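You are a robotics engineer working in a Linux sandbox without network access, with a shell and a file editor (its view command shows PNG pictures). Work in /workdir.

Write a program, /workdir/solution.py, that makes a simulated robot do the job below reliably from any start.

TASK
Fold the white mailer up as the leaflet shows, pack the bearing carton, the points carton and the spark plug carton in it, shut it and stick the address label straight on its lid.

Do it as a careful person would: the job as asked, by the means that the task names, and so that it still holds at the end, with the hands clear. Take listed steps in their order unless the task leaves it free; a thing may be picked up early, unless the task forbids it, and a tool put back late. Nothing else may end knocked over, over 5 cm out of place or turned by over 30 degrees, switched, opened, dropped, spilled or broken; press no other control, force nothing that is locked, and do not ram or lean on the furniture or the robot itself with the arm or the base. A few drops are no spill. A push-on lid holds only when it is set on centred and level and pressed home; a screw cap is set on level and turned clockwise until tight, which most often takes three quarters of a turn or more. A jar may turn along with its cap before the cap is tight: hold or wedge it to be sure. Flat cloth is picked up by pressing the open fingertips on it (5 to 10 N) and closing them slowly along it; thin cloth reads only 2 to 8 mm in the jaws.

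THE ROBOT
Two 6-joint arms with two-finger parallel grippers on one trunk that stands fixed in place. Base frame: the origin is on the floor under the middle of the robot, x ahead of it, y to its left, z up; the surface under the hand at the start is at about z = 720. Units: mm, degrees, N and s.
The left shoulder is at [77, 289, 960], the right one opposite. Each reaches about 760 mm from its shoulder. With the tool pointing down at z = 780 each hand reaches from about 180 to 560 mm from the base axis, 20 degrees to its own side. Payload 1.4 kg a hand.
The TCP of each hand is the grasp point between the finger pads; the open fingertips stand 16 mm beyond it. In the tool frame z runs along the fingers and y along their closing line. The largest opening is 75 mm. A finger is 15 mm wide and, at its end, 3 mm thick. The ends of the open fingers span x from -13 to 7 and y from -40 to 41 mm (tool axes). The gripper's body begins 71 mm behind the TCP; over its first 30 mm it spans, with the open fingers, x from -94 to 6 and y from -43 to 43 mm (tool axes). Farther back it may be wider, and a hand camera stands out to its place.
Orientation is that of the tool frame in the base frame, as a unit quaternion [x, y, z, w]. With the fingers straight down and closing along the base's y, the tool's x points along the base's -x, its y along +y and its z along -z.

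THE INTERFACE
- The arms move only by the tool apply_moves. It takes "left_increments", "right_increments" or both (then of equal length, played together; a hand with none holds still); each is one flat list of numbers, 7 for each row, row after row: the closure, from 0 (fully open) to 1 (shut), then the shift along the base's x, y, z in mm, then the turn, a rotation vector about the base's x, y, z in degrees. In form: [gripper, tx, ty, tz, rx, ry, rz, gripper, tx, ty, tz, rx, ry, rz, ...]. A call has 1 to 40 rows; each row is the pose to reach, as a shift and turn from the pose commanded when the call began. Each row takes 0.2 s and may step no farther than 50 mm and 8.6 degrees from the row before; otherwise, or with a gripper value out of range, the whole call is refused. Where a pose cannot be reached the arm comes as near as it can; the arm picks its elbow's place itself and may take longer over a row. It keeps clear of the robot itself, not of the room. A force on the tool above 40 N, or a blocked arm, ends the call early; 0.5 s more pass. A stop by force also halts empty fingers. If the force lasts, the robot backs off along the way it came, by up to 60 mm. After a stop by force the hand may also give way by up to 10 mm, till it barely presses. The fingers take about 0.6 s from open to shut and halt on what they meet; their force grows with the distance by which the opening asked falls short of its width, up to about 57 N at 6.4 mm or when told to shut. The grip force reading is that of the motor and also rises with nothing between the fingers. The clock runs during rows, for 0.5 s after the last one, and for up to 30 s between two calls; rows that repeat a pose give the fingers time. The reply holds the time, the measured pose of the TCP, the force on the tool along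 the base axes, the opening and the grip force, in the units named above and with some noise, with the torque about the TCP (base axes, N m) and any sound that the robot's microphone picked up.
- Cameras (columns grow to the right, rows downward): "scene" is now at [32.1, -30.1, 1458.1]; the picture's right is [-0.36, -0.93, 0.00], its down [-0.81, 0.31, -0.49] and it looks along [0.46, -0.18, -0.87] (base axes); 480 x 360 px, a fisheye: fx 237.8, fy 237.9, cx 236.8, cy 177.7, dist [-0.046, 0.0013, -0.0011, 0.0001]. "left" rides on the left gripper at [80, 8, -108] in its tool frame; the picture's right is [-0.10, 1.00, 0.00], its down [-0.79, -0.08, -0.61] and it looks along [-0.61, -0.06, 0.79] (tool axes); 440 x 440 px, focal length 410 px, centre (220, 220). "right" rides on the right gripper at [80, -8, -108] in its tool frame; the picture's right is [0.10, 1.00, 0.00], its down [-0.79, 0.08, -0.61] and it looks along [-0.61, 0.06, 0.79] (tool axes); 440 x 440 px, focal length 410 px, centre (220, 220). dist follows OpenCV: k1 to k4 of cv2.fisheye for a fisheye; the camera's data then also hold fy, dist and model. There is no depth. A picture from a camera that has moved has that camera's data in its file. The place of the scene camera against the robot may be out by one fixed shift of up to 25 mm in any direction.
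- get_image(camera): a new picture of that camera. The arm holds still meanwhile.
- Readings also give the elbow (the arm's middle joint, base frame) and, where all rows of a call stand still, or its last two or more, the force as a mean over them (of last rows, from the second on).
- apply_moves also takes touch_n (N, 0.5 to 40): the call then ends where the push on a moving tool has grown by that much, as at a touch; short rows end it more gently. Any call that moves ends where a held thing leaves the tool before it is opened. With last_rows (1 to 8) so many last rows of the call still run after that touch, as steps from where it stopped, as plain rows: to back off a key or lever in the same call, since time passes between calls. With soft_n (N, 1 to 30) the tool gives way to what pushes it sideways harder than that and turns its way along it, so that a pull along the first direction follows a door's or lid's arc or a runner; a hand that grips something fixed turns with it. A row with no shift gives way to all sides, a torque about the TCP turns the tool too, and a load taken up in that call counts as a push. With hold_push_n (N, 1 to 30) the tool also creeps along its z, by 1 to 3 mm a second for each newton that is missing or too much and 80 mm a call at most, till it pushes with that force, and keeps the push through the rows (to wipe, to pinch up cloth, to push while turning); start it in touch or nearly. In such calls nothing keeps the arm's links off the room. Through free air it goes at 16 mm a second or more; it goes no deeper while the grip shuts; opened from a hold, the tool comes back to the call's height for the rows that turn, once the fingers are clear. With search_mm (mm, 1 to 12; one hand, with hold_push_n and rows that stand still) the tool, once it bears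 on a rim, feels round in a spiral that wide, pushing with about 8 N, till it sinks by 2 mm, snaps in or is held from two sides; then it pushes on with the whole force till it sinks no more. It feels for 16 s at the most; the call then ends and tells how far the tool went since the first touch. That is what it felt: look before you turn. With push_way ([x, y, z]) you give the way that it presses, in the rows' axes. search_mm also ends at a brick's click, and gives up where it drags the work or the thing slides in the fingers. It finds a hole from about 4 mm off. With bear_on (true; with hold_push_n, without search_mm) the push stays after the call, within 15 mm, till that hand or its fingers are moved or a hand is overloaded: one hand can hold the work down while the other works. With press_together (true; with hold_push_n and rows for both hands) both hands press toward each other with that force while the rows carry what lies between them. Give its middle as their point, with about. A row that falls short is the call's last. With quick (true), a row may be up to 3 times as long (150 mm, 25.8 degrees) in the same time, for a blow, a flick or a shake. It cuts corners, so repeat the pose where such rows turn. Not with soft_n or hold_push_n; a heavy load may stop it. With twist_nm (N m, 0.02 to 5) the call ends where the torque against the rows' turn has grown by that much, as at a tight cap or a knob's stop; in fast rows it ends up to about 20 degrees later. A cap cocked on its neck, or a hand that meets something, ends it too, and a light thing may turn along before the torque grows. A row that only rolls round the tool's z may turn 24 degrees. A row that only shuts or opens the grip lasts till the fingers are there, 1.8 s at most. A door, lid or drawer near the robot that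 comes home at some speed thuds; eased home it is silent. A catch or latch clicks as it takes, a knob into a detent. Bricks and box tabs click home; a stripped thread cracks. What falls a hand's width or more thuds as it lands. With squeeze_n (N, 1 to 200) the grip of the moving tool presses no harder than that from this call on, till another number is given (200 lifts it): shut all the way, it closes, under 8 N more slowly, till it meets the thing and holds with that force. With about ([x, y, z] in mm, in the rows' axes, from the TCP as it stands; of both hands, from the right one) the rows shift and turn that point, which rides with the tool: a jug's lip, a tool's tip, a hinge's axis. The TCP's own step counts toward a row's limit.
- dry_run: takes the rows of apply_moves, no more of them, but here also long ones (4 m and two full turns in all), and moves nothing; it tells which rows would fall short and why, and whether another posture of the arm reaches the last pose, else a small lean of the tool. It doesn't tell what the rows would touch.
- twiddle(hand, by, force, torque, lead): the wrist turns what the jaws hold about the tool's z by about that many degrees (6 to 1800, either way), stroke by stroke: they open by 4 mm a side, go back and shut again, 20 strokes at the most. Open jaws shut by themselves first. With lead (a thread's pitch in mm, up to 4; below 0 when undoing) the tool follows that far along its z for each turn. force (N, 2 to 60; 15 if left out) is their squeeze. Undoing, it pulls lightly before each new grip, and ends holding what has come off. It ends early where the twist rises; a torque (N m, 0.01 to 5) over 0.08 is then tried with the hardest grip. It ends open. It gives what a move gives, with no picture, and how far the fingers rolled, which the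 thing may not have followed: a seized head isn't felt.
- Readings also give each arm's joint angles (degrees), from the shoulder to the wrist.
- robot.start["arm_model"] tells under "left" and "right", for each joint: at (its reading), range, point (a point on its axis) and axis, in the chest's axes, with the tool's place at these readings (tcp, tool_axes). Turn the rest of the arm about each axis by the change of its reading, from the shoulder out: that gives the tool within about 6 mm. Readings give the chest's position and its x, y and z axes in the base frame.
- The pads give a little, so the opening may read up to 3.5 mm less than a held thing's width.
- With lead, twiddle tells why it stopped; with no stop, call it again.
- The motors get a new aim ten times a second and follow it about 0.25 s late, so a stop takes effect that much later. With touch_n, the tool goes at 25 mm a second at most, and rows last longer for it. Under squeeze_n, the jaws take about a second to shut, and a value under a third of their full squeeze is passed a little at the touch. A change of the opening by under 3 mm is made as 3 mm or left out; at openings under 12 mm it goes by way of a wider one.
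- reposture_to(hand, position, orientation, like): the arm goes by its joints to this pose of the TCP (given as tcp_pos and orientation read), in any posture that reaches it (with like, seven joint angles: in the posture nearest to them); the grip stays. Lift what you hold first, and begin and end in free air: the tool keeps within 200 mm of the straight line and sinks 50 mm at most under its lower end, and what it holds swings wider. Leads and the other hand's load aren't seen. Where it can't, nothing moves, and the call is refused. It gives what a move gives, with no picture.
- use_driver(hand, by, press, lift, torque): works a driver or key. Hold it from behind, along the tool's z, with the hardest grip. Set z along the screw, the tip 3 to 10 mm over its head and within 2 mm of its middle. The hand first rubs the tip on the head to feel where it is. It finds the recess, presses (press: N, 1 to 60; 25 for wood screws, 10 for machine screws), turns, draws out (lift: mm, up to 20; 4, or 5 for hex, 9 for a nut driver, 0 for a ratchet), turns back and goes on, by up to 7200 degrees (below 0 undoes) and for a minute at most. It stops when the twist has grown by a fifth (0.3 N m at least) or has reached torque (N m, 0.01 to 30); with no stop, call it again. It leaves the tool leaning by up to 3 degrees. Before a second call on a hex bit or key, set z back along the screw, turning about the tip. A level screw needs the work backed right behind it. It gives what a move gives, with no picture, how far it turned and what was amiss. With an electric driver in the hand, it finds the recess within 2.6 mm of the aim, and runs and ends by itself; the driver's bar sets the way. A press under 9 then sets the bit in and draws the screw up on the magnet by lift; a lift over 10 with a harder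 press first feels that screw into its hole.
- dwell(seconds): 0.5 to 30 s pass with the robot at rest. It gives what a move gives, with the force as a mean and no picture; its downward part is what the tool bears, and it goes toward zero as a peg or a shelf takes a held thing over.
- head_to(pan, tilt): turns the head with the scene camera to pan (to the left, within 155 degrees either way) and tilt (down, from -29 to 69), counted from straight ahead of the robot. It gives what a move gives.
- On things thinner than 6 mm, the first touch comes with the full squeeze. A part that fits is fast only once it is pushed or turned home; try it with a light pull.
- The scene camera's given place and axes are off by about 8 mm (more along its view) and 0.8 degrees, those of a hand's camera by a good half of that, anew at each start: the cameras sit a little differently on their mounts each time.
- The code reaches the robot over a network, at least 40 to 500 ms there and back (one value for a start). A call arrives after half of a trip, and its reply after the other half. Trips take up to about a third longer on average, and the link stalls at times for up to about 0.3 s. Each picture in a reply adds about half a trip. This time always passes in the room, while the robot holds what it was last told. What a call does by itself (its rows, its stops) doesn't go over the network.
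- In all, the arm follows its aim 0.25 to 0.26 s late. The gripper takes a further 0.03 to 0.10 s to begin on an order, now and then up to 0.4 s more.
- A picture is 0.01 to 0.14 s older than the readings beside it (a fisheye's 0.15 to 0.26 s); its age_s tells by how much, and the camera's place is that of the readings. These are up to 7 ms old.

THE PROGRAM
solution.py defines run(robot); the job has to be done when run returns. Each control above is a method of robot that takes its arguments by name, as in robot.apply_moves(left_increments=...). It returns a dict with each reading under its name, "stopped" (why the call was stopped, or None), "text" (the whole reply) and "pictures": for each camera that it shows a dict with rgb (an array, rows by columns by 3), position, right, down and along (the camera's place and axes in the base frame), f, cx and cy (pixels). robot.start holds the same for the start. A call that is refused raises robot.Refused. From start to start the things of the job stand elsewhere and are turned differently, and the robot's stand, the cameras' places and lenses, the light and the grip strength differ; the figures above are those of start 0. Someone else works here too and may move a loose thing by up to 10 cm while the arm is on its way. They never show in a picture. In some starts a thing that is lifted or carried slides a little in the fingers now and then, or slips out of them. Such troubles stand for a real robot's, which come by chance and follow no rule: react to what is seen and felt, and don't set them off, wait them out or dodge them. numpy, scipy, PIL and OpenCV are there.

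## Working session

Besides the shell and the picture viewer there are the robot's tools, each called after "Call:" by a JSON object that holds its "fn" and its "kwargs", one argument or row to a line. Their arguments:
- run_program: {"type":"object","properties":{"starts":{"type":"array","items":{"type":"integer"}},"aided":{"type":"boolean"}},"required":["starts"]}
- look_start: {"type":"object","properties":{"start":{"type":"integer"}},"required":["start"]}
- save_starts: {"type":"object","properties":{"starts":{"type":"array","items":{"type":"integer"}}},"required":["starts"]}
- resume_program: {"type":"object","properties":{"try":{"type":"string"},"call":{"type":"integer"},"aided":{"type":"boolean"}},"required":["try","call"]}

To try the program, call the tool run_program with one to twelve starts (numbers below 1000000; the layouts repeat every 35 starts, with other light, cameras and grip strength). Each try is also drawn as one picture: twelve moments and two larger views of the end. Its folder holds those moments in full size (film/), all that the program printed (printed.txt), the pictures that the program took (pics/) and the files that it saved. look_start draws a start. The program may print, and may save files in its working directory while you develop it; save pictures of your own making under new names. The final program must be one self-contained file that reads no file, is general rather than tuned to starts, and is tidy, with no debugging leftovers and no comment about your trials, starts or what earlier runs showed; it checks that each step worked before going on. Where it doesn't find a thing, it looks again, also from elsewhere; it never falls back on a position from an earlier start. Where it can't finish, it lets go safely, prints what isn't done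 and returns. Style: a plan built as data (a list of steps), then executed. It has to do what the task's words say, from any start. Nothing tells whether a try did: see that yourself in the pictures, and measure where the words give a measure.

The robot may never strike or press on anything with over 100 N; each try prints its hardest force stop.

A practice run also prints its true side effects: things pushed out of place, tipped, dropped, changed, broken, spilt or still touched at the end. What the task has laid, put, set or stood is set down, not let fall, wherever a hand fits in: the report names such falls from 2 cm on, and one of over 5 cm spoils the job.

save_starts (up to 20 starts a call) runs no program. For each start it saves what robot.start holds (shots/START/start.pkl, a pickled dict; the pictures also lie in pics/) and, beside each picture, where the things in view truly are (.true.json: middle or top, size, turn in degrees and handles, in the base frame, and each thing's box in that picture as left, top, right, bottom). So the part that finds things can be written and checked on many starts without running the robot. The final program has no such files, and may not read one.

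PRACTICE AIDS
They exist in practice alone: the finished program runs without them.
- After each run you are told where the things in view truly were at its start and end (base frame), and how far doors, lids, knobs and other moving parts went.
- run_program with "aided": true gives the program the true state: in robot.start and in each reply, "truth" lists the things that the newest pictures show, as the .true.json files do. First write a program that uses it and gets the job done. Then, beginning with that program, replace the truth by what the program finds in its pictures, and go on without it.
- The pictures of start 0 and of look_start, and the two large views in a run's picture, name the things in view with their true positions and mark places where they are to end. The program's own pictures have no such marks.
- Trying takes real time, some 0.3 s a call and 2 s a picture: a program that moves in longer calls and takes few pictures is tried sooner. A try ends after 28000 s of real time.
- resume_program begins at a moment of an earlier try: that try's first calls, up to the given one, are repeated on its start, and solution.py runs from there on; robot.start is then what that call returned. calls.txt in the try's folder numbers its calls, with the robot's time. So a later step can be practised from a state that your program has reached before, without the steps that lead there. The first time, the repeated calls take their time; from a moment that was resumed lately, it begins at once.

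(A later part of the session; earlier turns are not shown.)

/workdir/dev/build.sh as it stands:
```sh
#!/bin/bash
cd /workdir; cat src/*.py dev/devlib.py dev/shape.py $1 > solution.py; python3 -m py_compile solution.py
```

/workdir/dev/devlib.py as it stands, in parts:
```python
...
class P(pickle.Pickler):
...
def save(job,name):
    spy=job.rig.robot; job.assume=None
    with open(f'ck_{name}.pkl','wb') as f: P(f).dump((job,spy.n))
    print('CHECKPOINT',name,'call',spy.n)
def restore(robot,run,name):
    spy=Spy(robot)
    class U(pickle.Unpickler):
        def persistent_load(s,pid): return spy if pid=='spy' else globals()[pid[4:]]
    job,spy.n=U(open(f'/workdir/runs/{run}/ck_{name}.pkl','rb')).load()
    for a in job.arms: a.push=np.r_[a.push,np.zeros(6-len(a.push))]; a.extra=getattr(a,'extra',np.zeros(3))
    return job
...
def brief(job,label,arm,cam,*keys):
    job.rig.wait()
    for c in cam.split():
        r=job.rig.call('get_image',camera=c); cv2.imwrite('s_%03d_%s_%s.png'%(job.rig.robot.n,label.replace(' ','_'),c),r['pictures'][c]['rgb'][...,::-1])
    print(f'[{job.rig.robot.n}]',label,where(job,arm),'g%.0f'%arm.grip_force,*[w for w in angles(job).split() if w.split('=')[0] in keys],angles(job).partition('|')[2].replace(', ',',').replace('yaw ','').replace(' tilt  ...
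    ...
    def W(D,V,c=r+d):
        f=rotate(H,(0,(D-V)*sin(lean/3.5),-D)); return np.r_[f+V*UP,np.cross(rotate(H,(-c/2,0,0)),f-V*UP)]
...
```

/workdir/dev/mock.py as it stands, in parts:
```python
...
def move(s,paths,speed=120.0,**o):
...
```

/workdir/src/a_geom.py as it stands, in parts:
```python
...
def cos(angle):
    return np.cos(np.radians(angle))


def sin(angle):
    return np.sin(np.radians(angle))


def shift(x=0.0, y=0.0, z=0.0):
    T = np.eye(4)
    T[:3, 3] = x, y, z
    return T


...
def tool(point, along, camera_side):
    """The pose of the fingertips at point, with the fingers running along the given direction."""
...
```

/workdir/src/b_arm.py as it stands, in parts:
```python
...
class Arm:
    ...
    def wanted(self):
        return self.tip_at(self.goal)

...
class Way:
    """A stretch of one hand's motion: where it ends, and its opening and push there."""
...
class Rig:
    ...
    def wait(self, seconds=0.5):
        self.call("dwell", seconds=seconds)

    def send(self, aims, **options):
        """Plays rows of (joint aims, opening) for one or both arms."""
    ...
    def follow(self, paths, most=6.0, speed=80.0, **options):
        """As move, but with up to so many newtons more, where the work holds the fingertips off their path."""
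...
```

View /workdir/v/a.png

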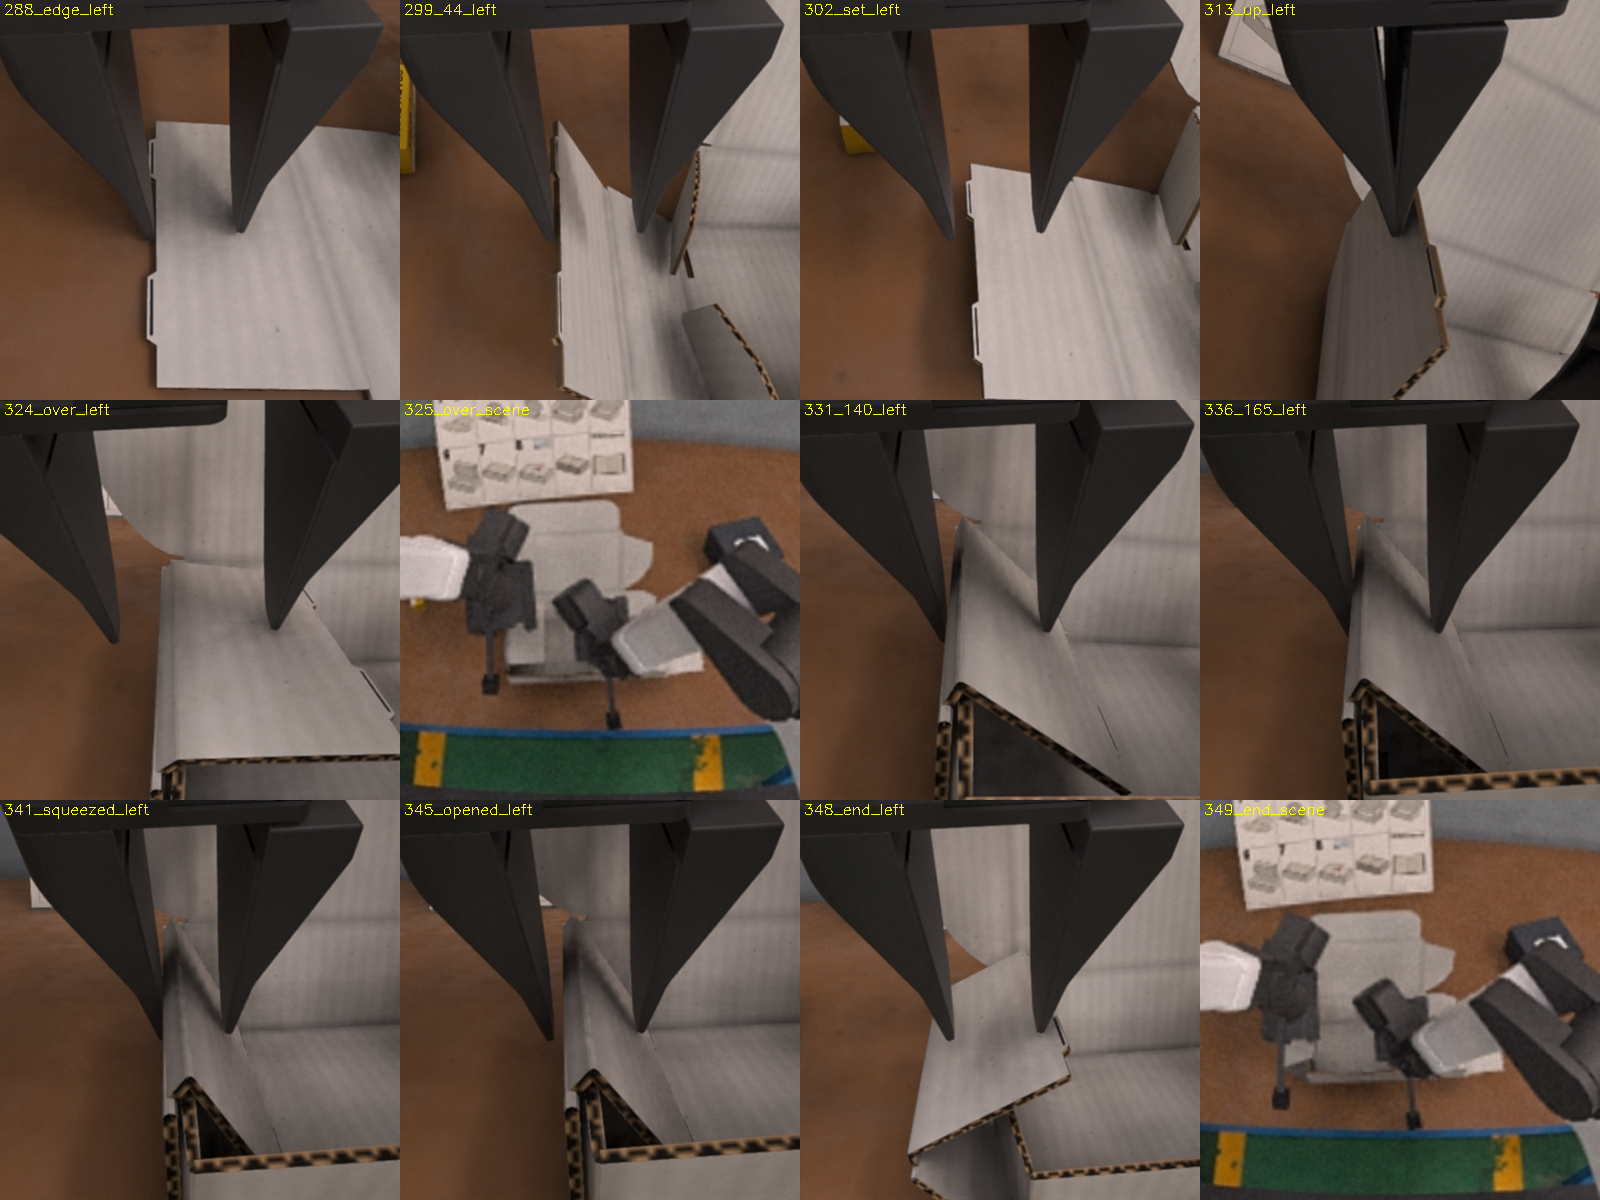

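```bash
cd /workdir; cp dev/x.py dev/side1.py; cat > dev/x.py <<'E'
def run(robot):
    job=restore(robot,'044_start18','over')
    rig,L,R=job.rig,job.left,job.right
    B=rig.frame=job.frame; K=('LoutW','LWtop','LinW','LfE','LbE','bW','fW'); W=L
    def jaw(p,tilt,lean=0): return B@tool(p,(sin(tilt)*cos(lean),sin(lean),-cos(tilt)*cos(lean)),(0,-1,0))
    def J(psi,F,r=49):
        x=-100+r*sin(psi)+1; z=68+r*cos(psi); o=-108
        return Way(jaw(((x+o)/2,-4,z),np.interp(psi,(100,130),(8,0)),26),x-o,(0,0,-F))
    for group in (((105,4),(112,5),(119,6),(126,7)),((133,8),(140,8),(147,8)),((154,8),(162,8),(170,8))):
        rig.follow({W:[J(*g) for g in group]},most=8); brief(job,'%d'%group[-1][0],W,'left',*K)
    rig.move({W:[Way(jaw((-100,-4,16),0,26),push=(0,0,-4))]}); rig.send({W:[(W.aim,0)]},squeeze_n=200); rig.wait(2); brief(job,'squeezed',W,'left',*K)
    rig.move({W:[Way(push=(0,0,-15))]}); rig.wait(2); brief(job,'down',W,'left',*K); save(job,'sq')
    rig.move({W:[Way(push=(0,0,0))]}); rig.send({W:[(W.aim,30)]},squeeze_n=200); brief(job,'opened',W,'left',*K)
    rig.move({W:[W.wanted@shift(z=-80)]}); brief(job,'end',W,'left scene',*K); save(job,'side')
E
dev/build.sh dev/x.py && python3 dev/mock.py
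```

```text
-- 126
-- 147
-- 170
-- squeezed
-- down
-- opened
-- end
```

Call:
{"fn": "resume_program", "kwargs": {
  "try": "044_start18",
  "call": 325,
  "aided": true
}}

```text
start 18: the program ran to its end; ended at 632 s after 35 calls; force stops 0; side effects: none; picture: runs/045_start18/film.png
truly, at the start (base frame, mm): white mailer middle [434.0, 31.0, 721.0], turned -88.0 degrees; bearing carton middle [612.0, 225.0, 729.0], turned 66.0 degrees; white mailer inside top [438.0, 31.0, 723.0], turned -88.0 degrees; points carton middle [446.0, -271.0, 730.0], turned -70.0 degrees; spark plug carton middle [565.0, 334.0, 732.0], turned -166.0 degrees; address label middle [598.0, -321.0, 795.0], turned -72.0 degrees; white mailer right front ear middle [347.0, -100.0, 721.0], turned to -0.0 degrees (shut 90.0, open 0.0); white mailer front wall middle [342.0, 28.0, 721.0], turned to 0.0 degrees (shut 90.0, open 0.0); white mailer right outer wall middle [438.0, -103.0, 721.0], turned to 0.0 degrees (shut 90.0, open 0.0); white mailer right wall top middle [439.0, -137.0, 721.0], turned to 0.0 degrees (shut 90.0, open 0.0); white mailer right inner wall middle [440.0, -171.0, 721.0], turned to 0.0 degrees (shut 90.0, open 0.0); white mailer left front ear middle [339.0, 155.0, 721.0], turned to -0.0 degrees (shut 90.0, open 0.0); white mailer right back ear middle [529.0, -94.0, 721.0], turned to 0.0 degrees (shut 90.0, open 0.0); white mailer left inner wall middle [428.0, 232.0, 721.0], turned to 0.0 degrees (shut 90.0, open 0.0); white mailer back wall middle [526.0, 33.0, 721.0], turned to -0.0 degrees (shut 90.0, open 0.0); white mailer left outer wall middle [430.0, 164.0, 721.0], turned to 0.0 degrees (shut 90.0, open 0.0)
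truly, at the end (base frame, mm): white mailer middle [433.0, 36.0, 721.0], turned -84.0 degrees; bearing carton middle [394.0, 445.0, 729.0], turned 40.0 degrees; white mailer inside top [436.0, 37.0, 723.0], turned -84.0 degrees; white mailer left inner wall middle [420.0, 149.0, 788.0], turned to 72.5 degrees (shut 90.0, open 0.0); white mailer left wall top middle [417.0, 177.0, 773.0], turned to 32.9 degrees (shut 90.0, open 0.0); white mailer left front ear middle [383.0, 136.0, 754.0], turned to 81.1 degrees (shut 90.0, open 0.0); white mailer right outer wall middle [447.0, -97.0, 722.0], turned to 0.6 degrees (shut 90.0, open 0.0); white mailer left outer wall middle [419.0, 158.0, 746.0], turned to 51.9 degrees (shut 90.0, open 0.0); white mailer back wall middle [498.0, 43.0, 752.0], turned to 81.4 degrees (shut 90.0, open 0.0); white mailer front wall middle [367.0, 29.0, 751.0], turned to 82.3 degrees (shut 90.0, open 0.0); white mailer right back ear middle [512.0, -83.0, 750.0], turned to -1.2 degrees (shut 90.0, open 0.0); white mailer right front ear middle [381.0, -97.0, 750.0], turned to -0.9 degrees (shut 90.0, open 0.0); white mailer left lid wing middle [499.0, 159.0, 842.0], turned to 1.3 degrees (shut 90.0, open 0.0); white mailer lid middle [511.0, 45.0, 841.0], turned to 0.4 degrees (shut 90.0, open 0.0); white mailer right lid wing middle [524.0, -69.0, 842.0], turned to 0.0 degrees (shut 90.0, open 0.0); white mailer right inner wall middle [454.0, -164.0, 723.0], turned to 0.0 degrees (shut 90.0, open 0.0)
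truly, parts that move: white mailer right front ear turns from 90 (shut) to 0 (open) degrees: -0 at the start, -0.9 to -0 on the way, -0.9 at the end; white mailer front wall turns from 90 (shut) to 0 (open) degrees: 0 at the start, 0 to 82.3 on the way, 82.3 at the end; white mailer right outer wall turns from 90 (shut) to 0 (open) degrees: 0 at the start, 0 to 0.6 on the way, 0.6 at the end; white mailer right wall top turns from 90 (shut) to 0 (open) degrees: 0 at the start, 0 to 0 on the way, 0 at the end; white mailer right inner wall turns from 90 (shut) to 0 (open) degrees: 0 at the start, 0 to 0 on the way, 0 at the end; white mailer left front ear turns from 90 (shut) to 0 (open) degrees: -0 at the start, -0 to 105.8 on the way, 81.1 at the end; white mailer right back ear turns from 90 (shut) to 0 (open) degrees: 0 at the start, -1.3 to 0 on the way, -1.2 at the end; white mailer left inner wall turns from 90 (shut) to 0 (open) degrees: 0 at the start, 0 to 123.3 on the way, 72.5 at the end
[331] 126 l [-74.    0.6  43. ] F[-0.4  0.7  9.4] w49 g0 bW=74 fW=74 LfE=95 LinW=97 LoutW=92 LWtop=28  [444,31,721] -87
   [333] STOP stopped in row 1 (left hand): the held thing left the tool; the commanded pose is now the measured one
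   [334] STOP stopped in row 2 (left hand): the held thing left the tool; the commanded pose is now the measured one
[338] 147 l [-79.4   1.5  35. ] F[ 2.1 -0.3 17.9] w36 g10 bW=77 fW=77 LfE=89 LinW=109 LoutW=89 LWtop=32  [444,31,721] -87
[343] 170 l [-86.9   1.1  32.3] F[ 4.3 -4.1 25.8] w22 g30 bW=80 fW=80 LfE=89 LinW=114 LoutW=90 LWtop=45  [444,31,722] -87
[348] squeezed l [-94.    2.5  27.8] F[ 1.6 -1.5 12.7] w8 g52 bW=82 fW=82 LfE=90 LinW=122 LoutW=90 LWtop=57  [445,31,722] -87
[352] down l [-94.8   3.8  28.8] F[-0.2 -2.2 25.1] w8 g52 bW=82 fW=82 LfE=90 LinW=121 LoutW=90 LWtop=58  [445,31,722] -87
CHECKPOINT sq call 352
[356] opened l [-97.3  -2.1  15.4] F[0.8 0.2 1.2] w30 g1 bW=82 fW=82 LbE=89 LfE=89 LinW=110 LoutW=89 LWtop=48  [442,44,721] -87
[360] end l [-100.6  -39.7   89.9] F[ 0.8  1.4 -0.1] w30 g0 bW=81 fW=82 LfE=81 LinW=72 LoutW=52 LWtop=33  [433,36,721] -84
CHECKPOINT side call 360
```

```bash
cd /workdir; python3 - <<'E'
import numpy as np
np.set_printoptions(precision=1,suppress=True,linewidth=200)
d=np.loadtxt('runs/045_start18/log.txt')
for r in d[d[:,0]<0]: print(r[1:7]-r[7:13], r[13:16])
E
tail -12 runs/045_start18/calls.txt | cut -c1-200; sed -n '/^def run/,$p' runs/033_start18/solution.py | head -20
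```

```text
[-1.2  6.5  3.1  8.4 -2.4 -0.8] [-5.9 -0.3 22.7]
[-1.1  7.2  3.2  8.7 -3.3 -0.6] [-0.  -0.   0.3]
[-1.1  7.2  3.2  8.7 -3.3 -0.6] [-0.2  0.4 -0.1]
[-1.1  7.3  3.3  8.8 -3.3 -0.6] [-1.  -0.4  3.3]
[-1.1  7.3  3.3  8.8 -3.3 -0.6] [-0.6 -0.5  2.4]
[-1.1  7.3  3.3  8.8 -3.4 -0.6] [-0.2 -0.3  1.7]
[-1.1  7.3  3.3  8.8 -3.4 -0.6] [-0.2 -0.1  1.7]
[-1.1  7.3  3.3  8.8 -3.4 -0.5] [ 0.  -0.   0.2]
[-1.1  7.4  3.3  9.  -3.3 -0.6] [0.1 0.1 0.1]
349 619.7 s apply_moves
350 622.4 s dwell
351 623.6 s dwell
352 623.8 s get_image
353 626.3 s apply_moves
354 627.4 s apply_moves
355 628.6 s dwell
356 628.8 s get_image
357 630.5 s apply_moves
358 631.6 s dwell
359 631.9 s get_image
360 632.2 s get_image
def run(robot):
    job=restore(robot,'031_start18','F')
    rig,L,R=job.rig,job.left,job.right
    B=job.frame=on_table(432,30,-88); K=('bW','lid','Llidwing','fW')
    job.assume={'front':83}
    rig.move({L:[shift(0,60,40)@L.wanted],R:[shift(0,-120,40)@R.wanted]})
    quick_carry(job,L,on_table(612,225,66),on_table(400,440,40),52); save(job,'clear')
    straddle(job,L,B@crease('left wing',{}),52.2,-186,-37,1,K=K,top=32)
    hold=lambda z:B@tool((50,-5,z),(-sin(35),0,-cos(35)),(1,0,0)); TOUCH.add('left wing')
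    def A(a): return {'front':83,'back':a,'left wing':np.interp(a,(0,10),(13,18)),'lid':np.interp(a,(0,15),(0,8))}
    def P(a,out=0,e=None,w=24):
        e=np.interp(a,(10,70),(11,22)); T=folded('left wing',A(a))
        al=unit([np.interp(a,(0,30,60,90,140),v) for v in ((.55,.7,.8,.8,.75),(.4,.35,.2,0,-.15),(-.75,-.6,-.55,-.55,-.6))])
        l=rotate(inv(T),al); p=apply(T,np.array([-144.2,186,0])+e*np.array([l[0],l[1],min(l[2],0)]))
        n=T[:3,2]; side=np.cross(n,al); side*=-np.sign(side@T[:3,1])
        return B@finger(tool(p+[-out,0,0],al,side),-n,w)
    F=lambda a:rotate(B@folded('back',{'back':a}),(0,0,2.3))
    def arc(a0,a1,f=1,speed=70):
        job.assume=lambda s:A(a0+s*(a1-a0))
        rig.move({L:[Way(P(a),push=F(a)*f) for a in np.linspace(a0,a1,int(abs(a1-a0)/8)+2)[1:]]},speed); job.assume=A(a1)
```

```bash
cd /workdir; cut -c1-170 runs/031_start18/printed.txt; cut -c1-170 runs/036_start18/printed.txt | head -5; cut -c1-170 runs/041_start18/printed.txt | head -8; cut -c1-170 runs/042_start18/printed.txt;  cut -c1-170 runs/043_start18/printed.txt
```

```text
[75] down l [-51.5 -90.    3.1] F[-1.2 -1.4 29.1] w75 g0 fW=0
[79] close l [-49.9 -82.5   4.9] F[-1.3 -2.  27.2] w63 g11 fW=0
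[81] 5 l [-50.1 -82.1   7.4] F[-1.7 -0.6 27.1] w63 g10 fW=5
[83] 10 l [-50.7 -83.    9.3] F[-1.2 -0.5 26.7] w63 g9 fW=10
[85] 15 l [-49.2 -83.3  11.9] F[-1.2 -0.9 26.4] w63 g8 fW=15
[87] 20 l [-49.4 -84.2  13.7] F[-2.  -1.  25.9] w63 g7 fW=19
[89] 28 l [-48.3 -83.6  17.8] F[-1.5 -0.5 26.1] w62 g8 fW=27
[92] held l [-47.7 -84.   17.8] F[-1.4 -0.7 26. ] w62 g8 fW=27
[97] off l [-46.7 -92.2  65.8] F[ 1.3  2.  -0.2] w75 g0 fW=11
[111] 20 l [ -45.5 -104.9   17. ] F[ 0.3 -3.3 -3.4] w24 g2 fW=21
[114] 60 l [-45.6 -84.1  44. ] F[-0.1 -5.1 -1.5] w24 g2 fW=57
[117] 100 l [-45.8 -46.7  52.6] F[ 0.4 -3.9  2.2] w24 g2 fW=99
[120] 140 l [-44.8 -16.7  39. ] F[-1.8 -5.8  6.3] w24 g1 fW=138
[122] dwell l [-44.6 -15.7  38.6] F[-1.8 -5.5  5.8] w24 g2 fW=139
[125] back l [-43.4 -68.8  50.1] F[ 0.9  1.6 -0.6] w24 g0 fW=83
[128] end l [-42.1 -66.1 121.3] F[ 0.3  0.2 -1.2] w24 r [39.6 51.9 93.5] F[-0.2  0.2 -1.2] w75 | bW=0 fW=83 LbE=0 LfE=-1 LoutW=0 lid=0 RbE=0 RfE=-1 RinW=0 Rlidwing=0 Rout
CHECKPOINT F call 128
[159] close l [-115.6  188.1    8.2] F[-1.6 -4.4 15.4] w50 g8 bW=0 Llidwing=0 lid=0  [434,33,722] -87
[163] held l [-112.   189.9   26.5] F[-1.3 -3.5 16.7] w42 g6 bW=0 Llidwing=35 lid=0  [434,33,722] -87
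[167] off l [-120.2  181.4   51.4] F[ 1.9  3.2 -0.8] w67 g0 bW=0 Llidwing=14 lid=0  [433,32,722] -87
[181] under l [-119.8  188.8   11.2] F[-0.5 -3.   0.9] w24 g0 bW=0 Llidwing=14 lid=0  [433,32,721] -87
CHECKPOINT under call 181
[185] hold r [-5.9 -5.6  4.7] F[-1.  -2.4 18.7] w73 g0 bW=0 fW=83 Llidwing=14 lid=0  [430,32,721] -87
[203] 56 l [-86.4 117.9 110.7] F[-1.8  2.8 -0.9] w16 g2 bW=53 fW=83 Llidwing=22 lid=10  [430,32,721] -87
CHECKPOINT 56 call 203
[207] pinch l [-87.3 120.4 109.5] F[-0.9  1.6  0.8] w3 g28 bW=58 fW=83 Llidwing=18 lid=5  [430,32,721] -87
[212] 80 l [-85.4  73.  127.9] F[0.2 3.8 5.6] w3 g28 bW=79 fW=83 Llidwing=13 lid=7  [430,32,721] -87
[217] 100 l [-86.3  27.4 128.4] F[ 1.2 -1.1 12.7] w3 g29 bW=98 fW=83 Llidwing=4 lid=9  [430,32,721] -87
Traceback (most recent call last):
[207] pinch l [-87.5 119.3 109.3] F[-1.2  1.   0.5] w3 g29 bW=59 fW=83 Llidwing=18 lid=4  [430,32,721] -87
[212] 80 l [-85.3  73.3 128.5] F[-0.   3.8  5.4] w3 g28 bW=79 fW=83 Llidwing=13 lid=7  [430,32,721] -87
[217] 100 l [-86.4  28.  128.5] F[ 1.2 -0.7 12.6] w3 g28 bW=98 fW=83 Llidwing=4 lid=9  [430,32,721] -87
CHECKPOINT 100 call 217
[220] alone l [-86.4  28.2 129.1] F[ 0.6 -0.5 12.3] w3 g28 bW=98 Llidwing=4 lid=9  [430,32,722] -87
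[225] 120 l [-87.6 -13.9 110. ] F[-0.8 -2.6  8.3] w3 g29 Llidwing=-10 lid=5  [429,33,721] -88
[230] 138 l [-91.6 -31.1  80.4] F[-1.1 -2.5  7.5] w3 g28 fW=82 Llidwing=-15 lid=8  [443,37,721] -86
fW=82 LbE=-7 LfE=-1 LinW=0 Llidwing=-15 LoutW=0 LWtop=0 lid=7 RfE=-1 Rlidwing=0 | [443, 37, 721] yaw -86 tilt 0
[234] back l [-92.   74.1 125.9] F[ 0.1 -1.8  1.5] w3 g28 bW=91 Llidwing=7 lid=0  [458,29,723] -82 tilt 1
[240] end l [-158.7   53.4  145.8] F[ 0.5  0.1 -1.6] w26 r [177.3 -71.8 131.3] F[-0.6  0.8 -0.4] w73 | LbE=-1 LfE=-1 LinW=0 Llidwing=2 LoutW=1 LWtop=0 lid=0 RfE=-1 RoutW=
CHECKPOINT FB call 240
[227] 138 l [-87.9 -38.9  79.6] F[-1.3 -1.9  8.1] w3 g29 bW=141 fW=82 Llidwing=-11 lid=6  [435,32,721] -88
[229] back l [-86.8  76.8 127.7] F[ 1.1 -1.5  5.3] w3 g28 bW=87 Llidwing=1 lid=1  [443,31,722] -88 tilt 1
[234] free l [-159.7   75.9  151.2] F[ 1.3 -2.6  0.5] w26 g0 Llidwing=1 lid=1  [442,31,721] -87
CHECKPOINT FB call 240
[254] front ear l [-74.5 -30.   38.9] F[-0.8  1.8 -1.2] w0 g42 bW=82 fW=76 LbE=-1 LfE=125  [442,31,721] -87
[257] off l [-173.   -52.8   83.4] F[ 0.5  0.5 -0.9] w0 g42 bW=82 fW=76 LbE=-1 LfE=74  [442,32,721] -87
[271] back ear l [-74.7  32.7  42.2] F[-0.9  0.4 -0.5] w0 g42 bW=74 fW=76 LbE=122 LfE=74  [442,32,721] -87
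[274] off l [-176.3    9.2   79.3] F[ 0.1  0.6 -1.1] w0 g42 bW=74 fW=76 LbE=72 LfE=74  [443,32,721] -87
CHECKPOINT ears call 274
```

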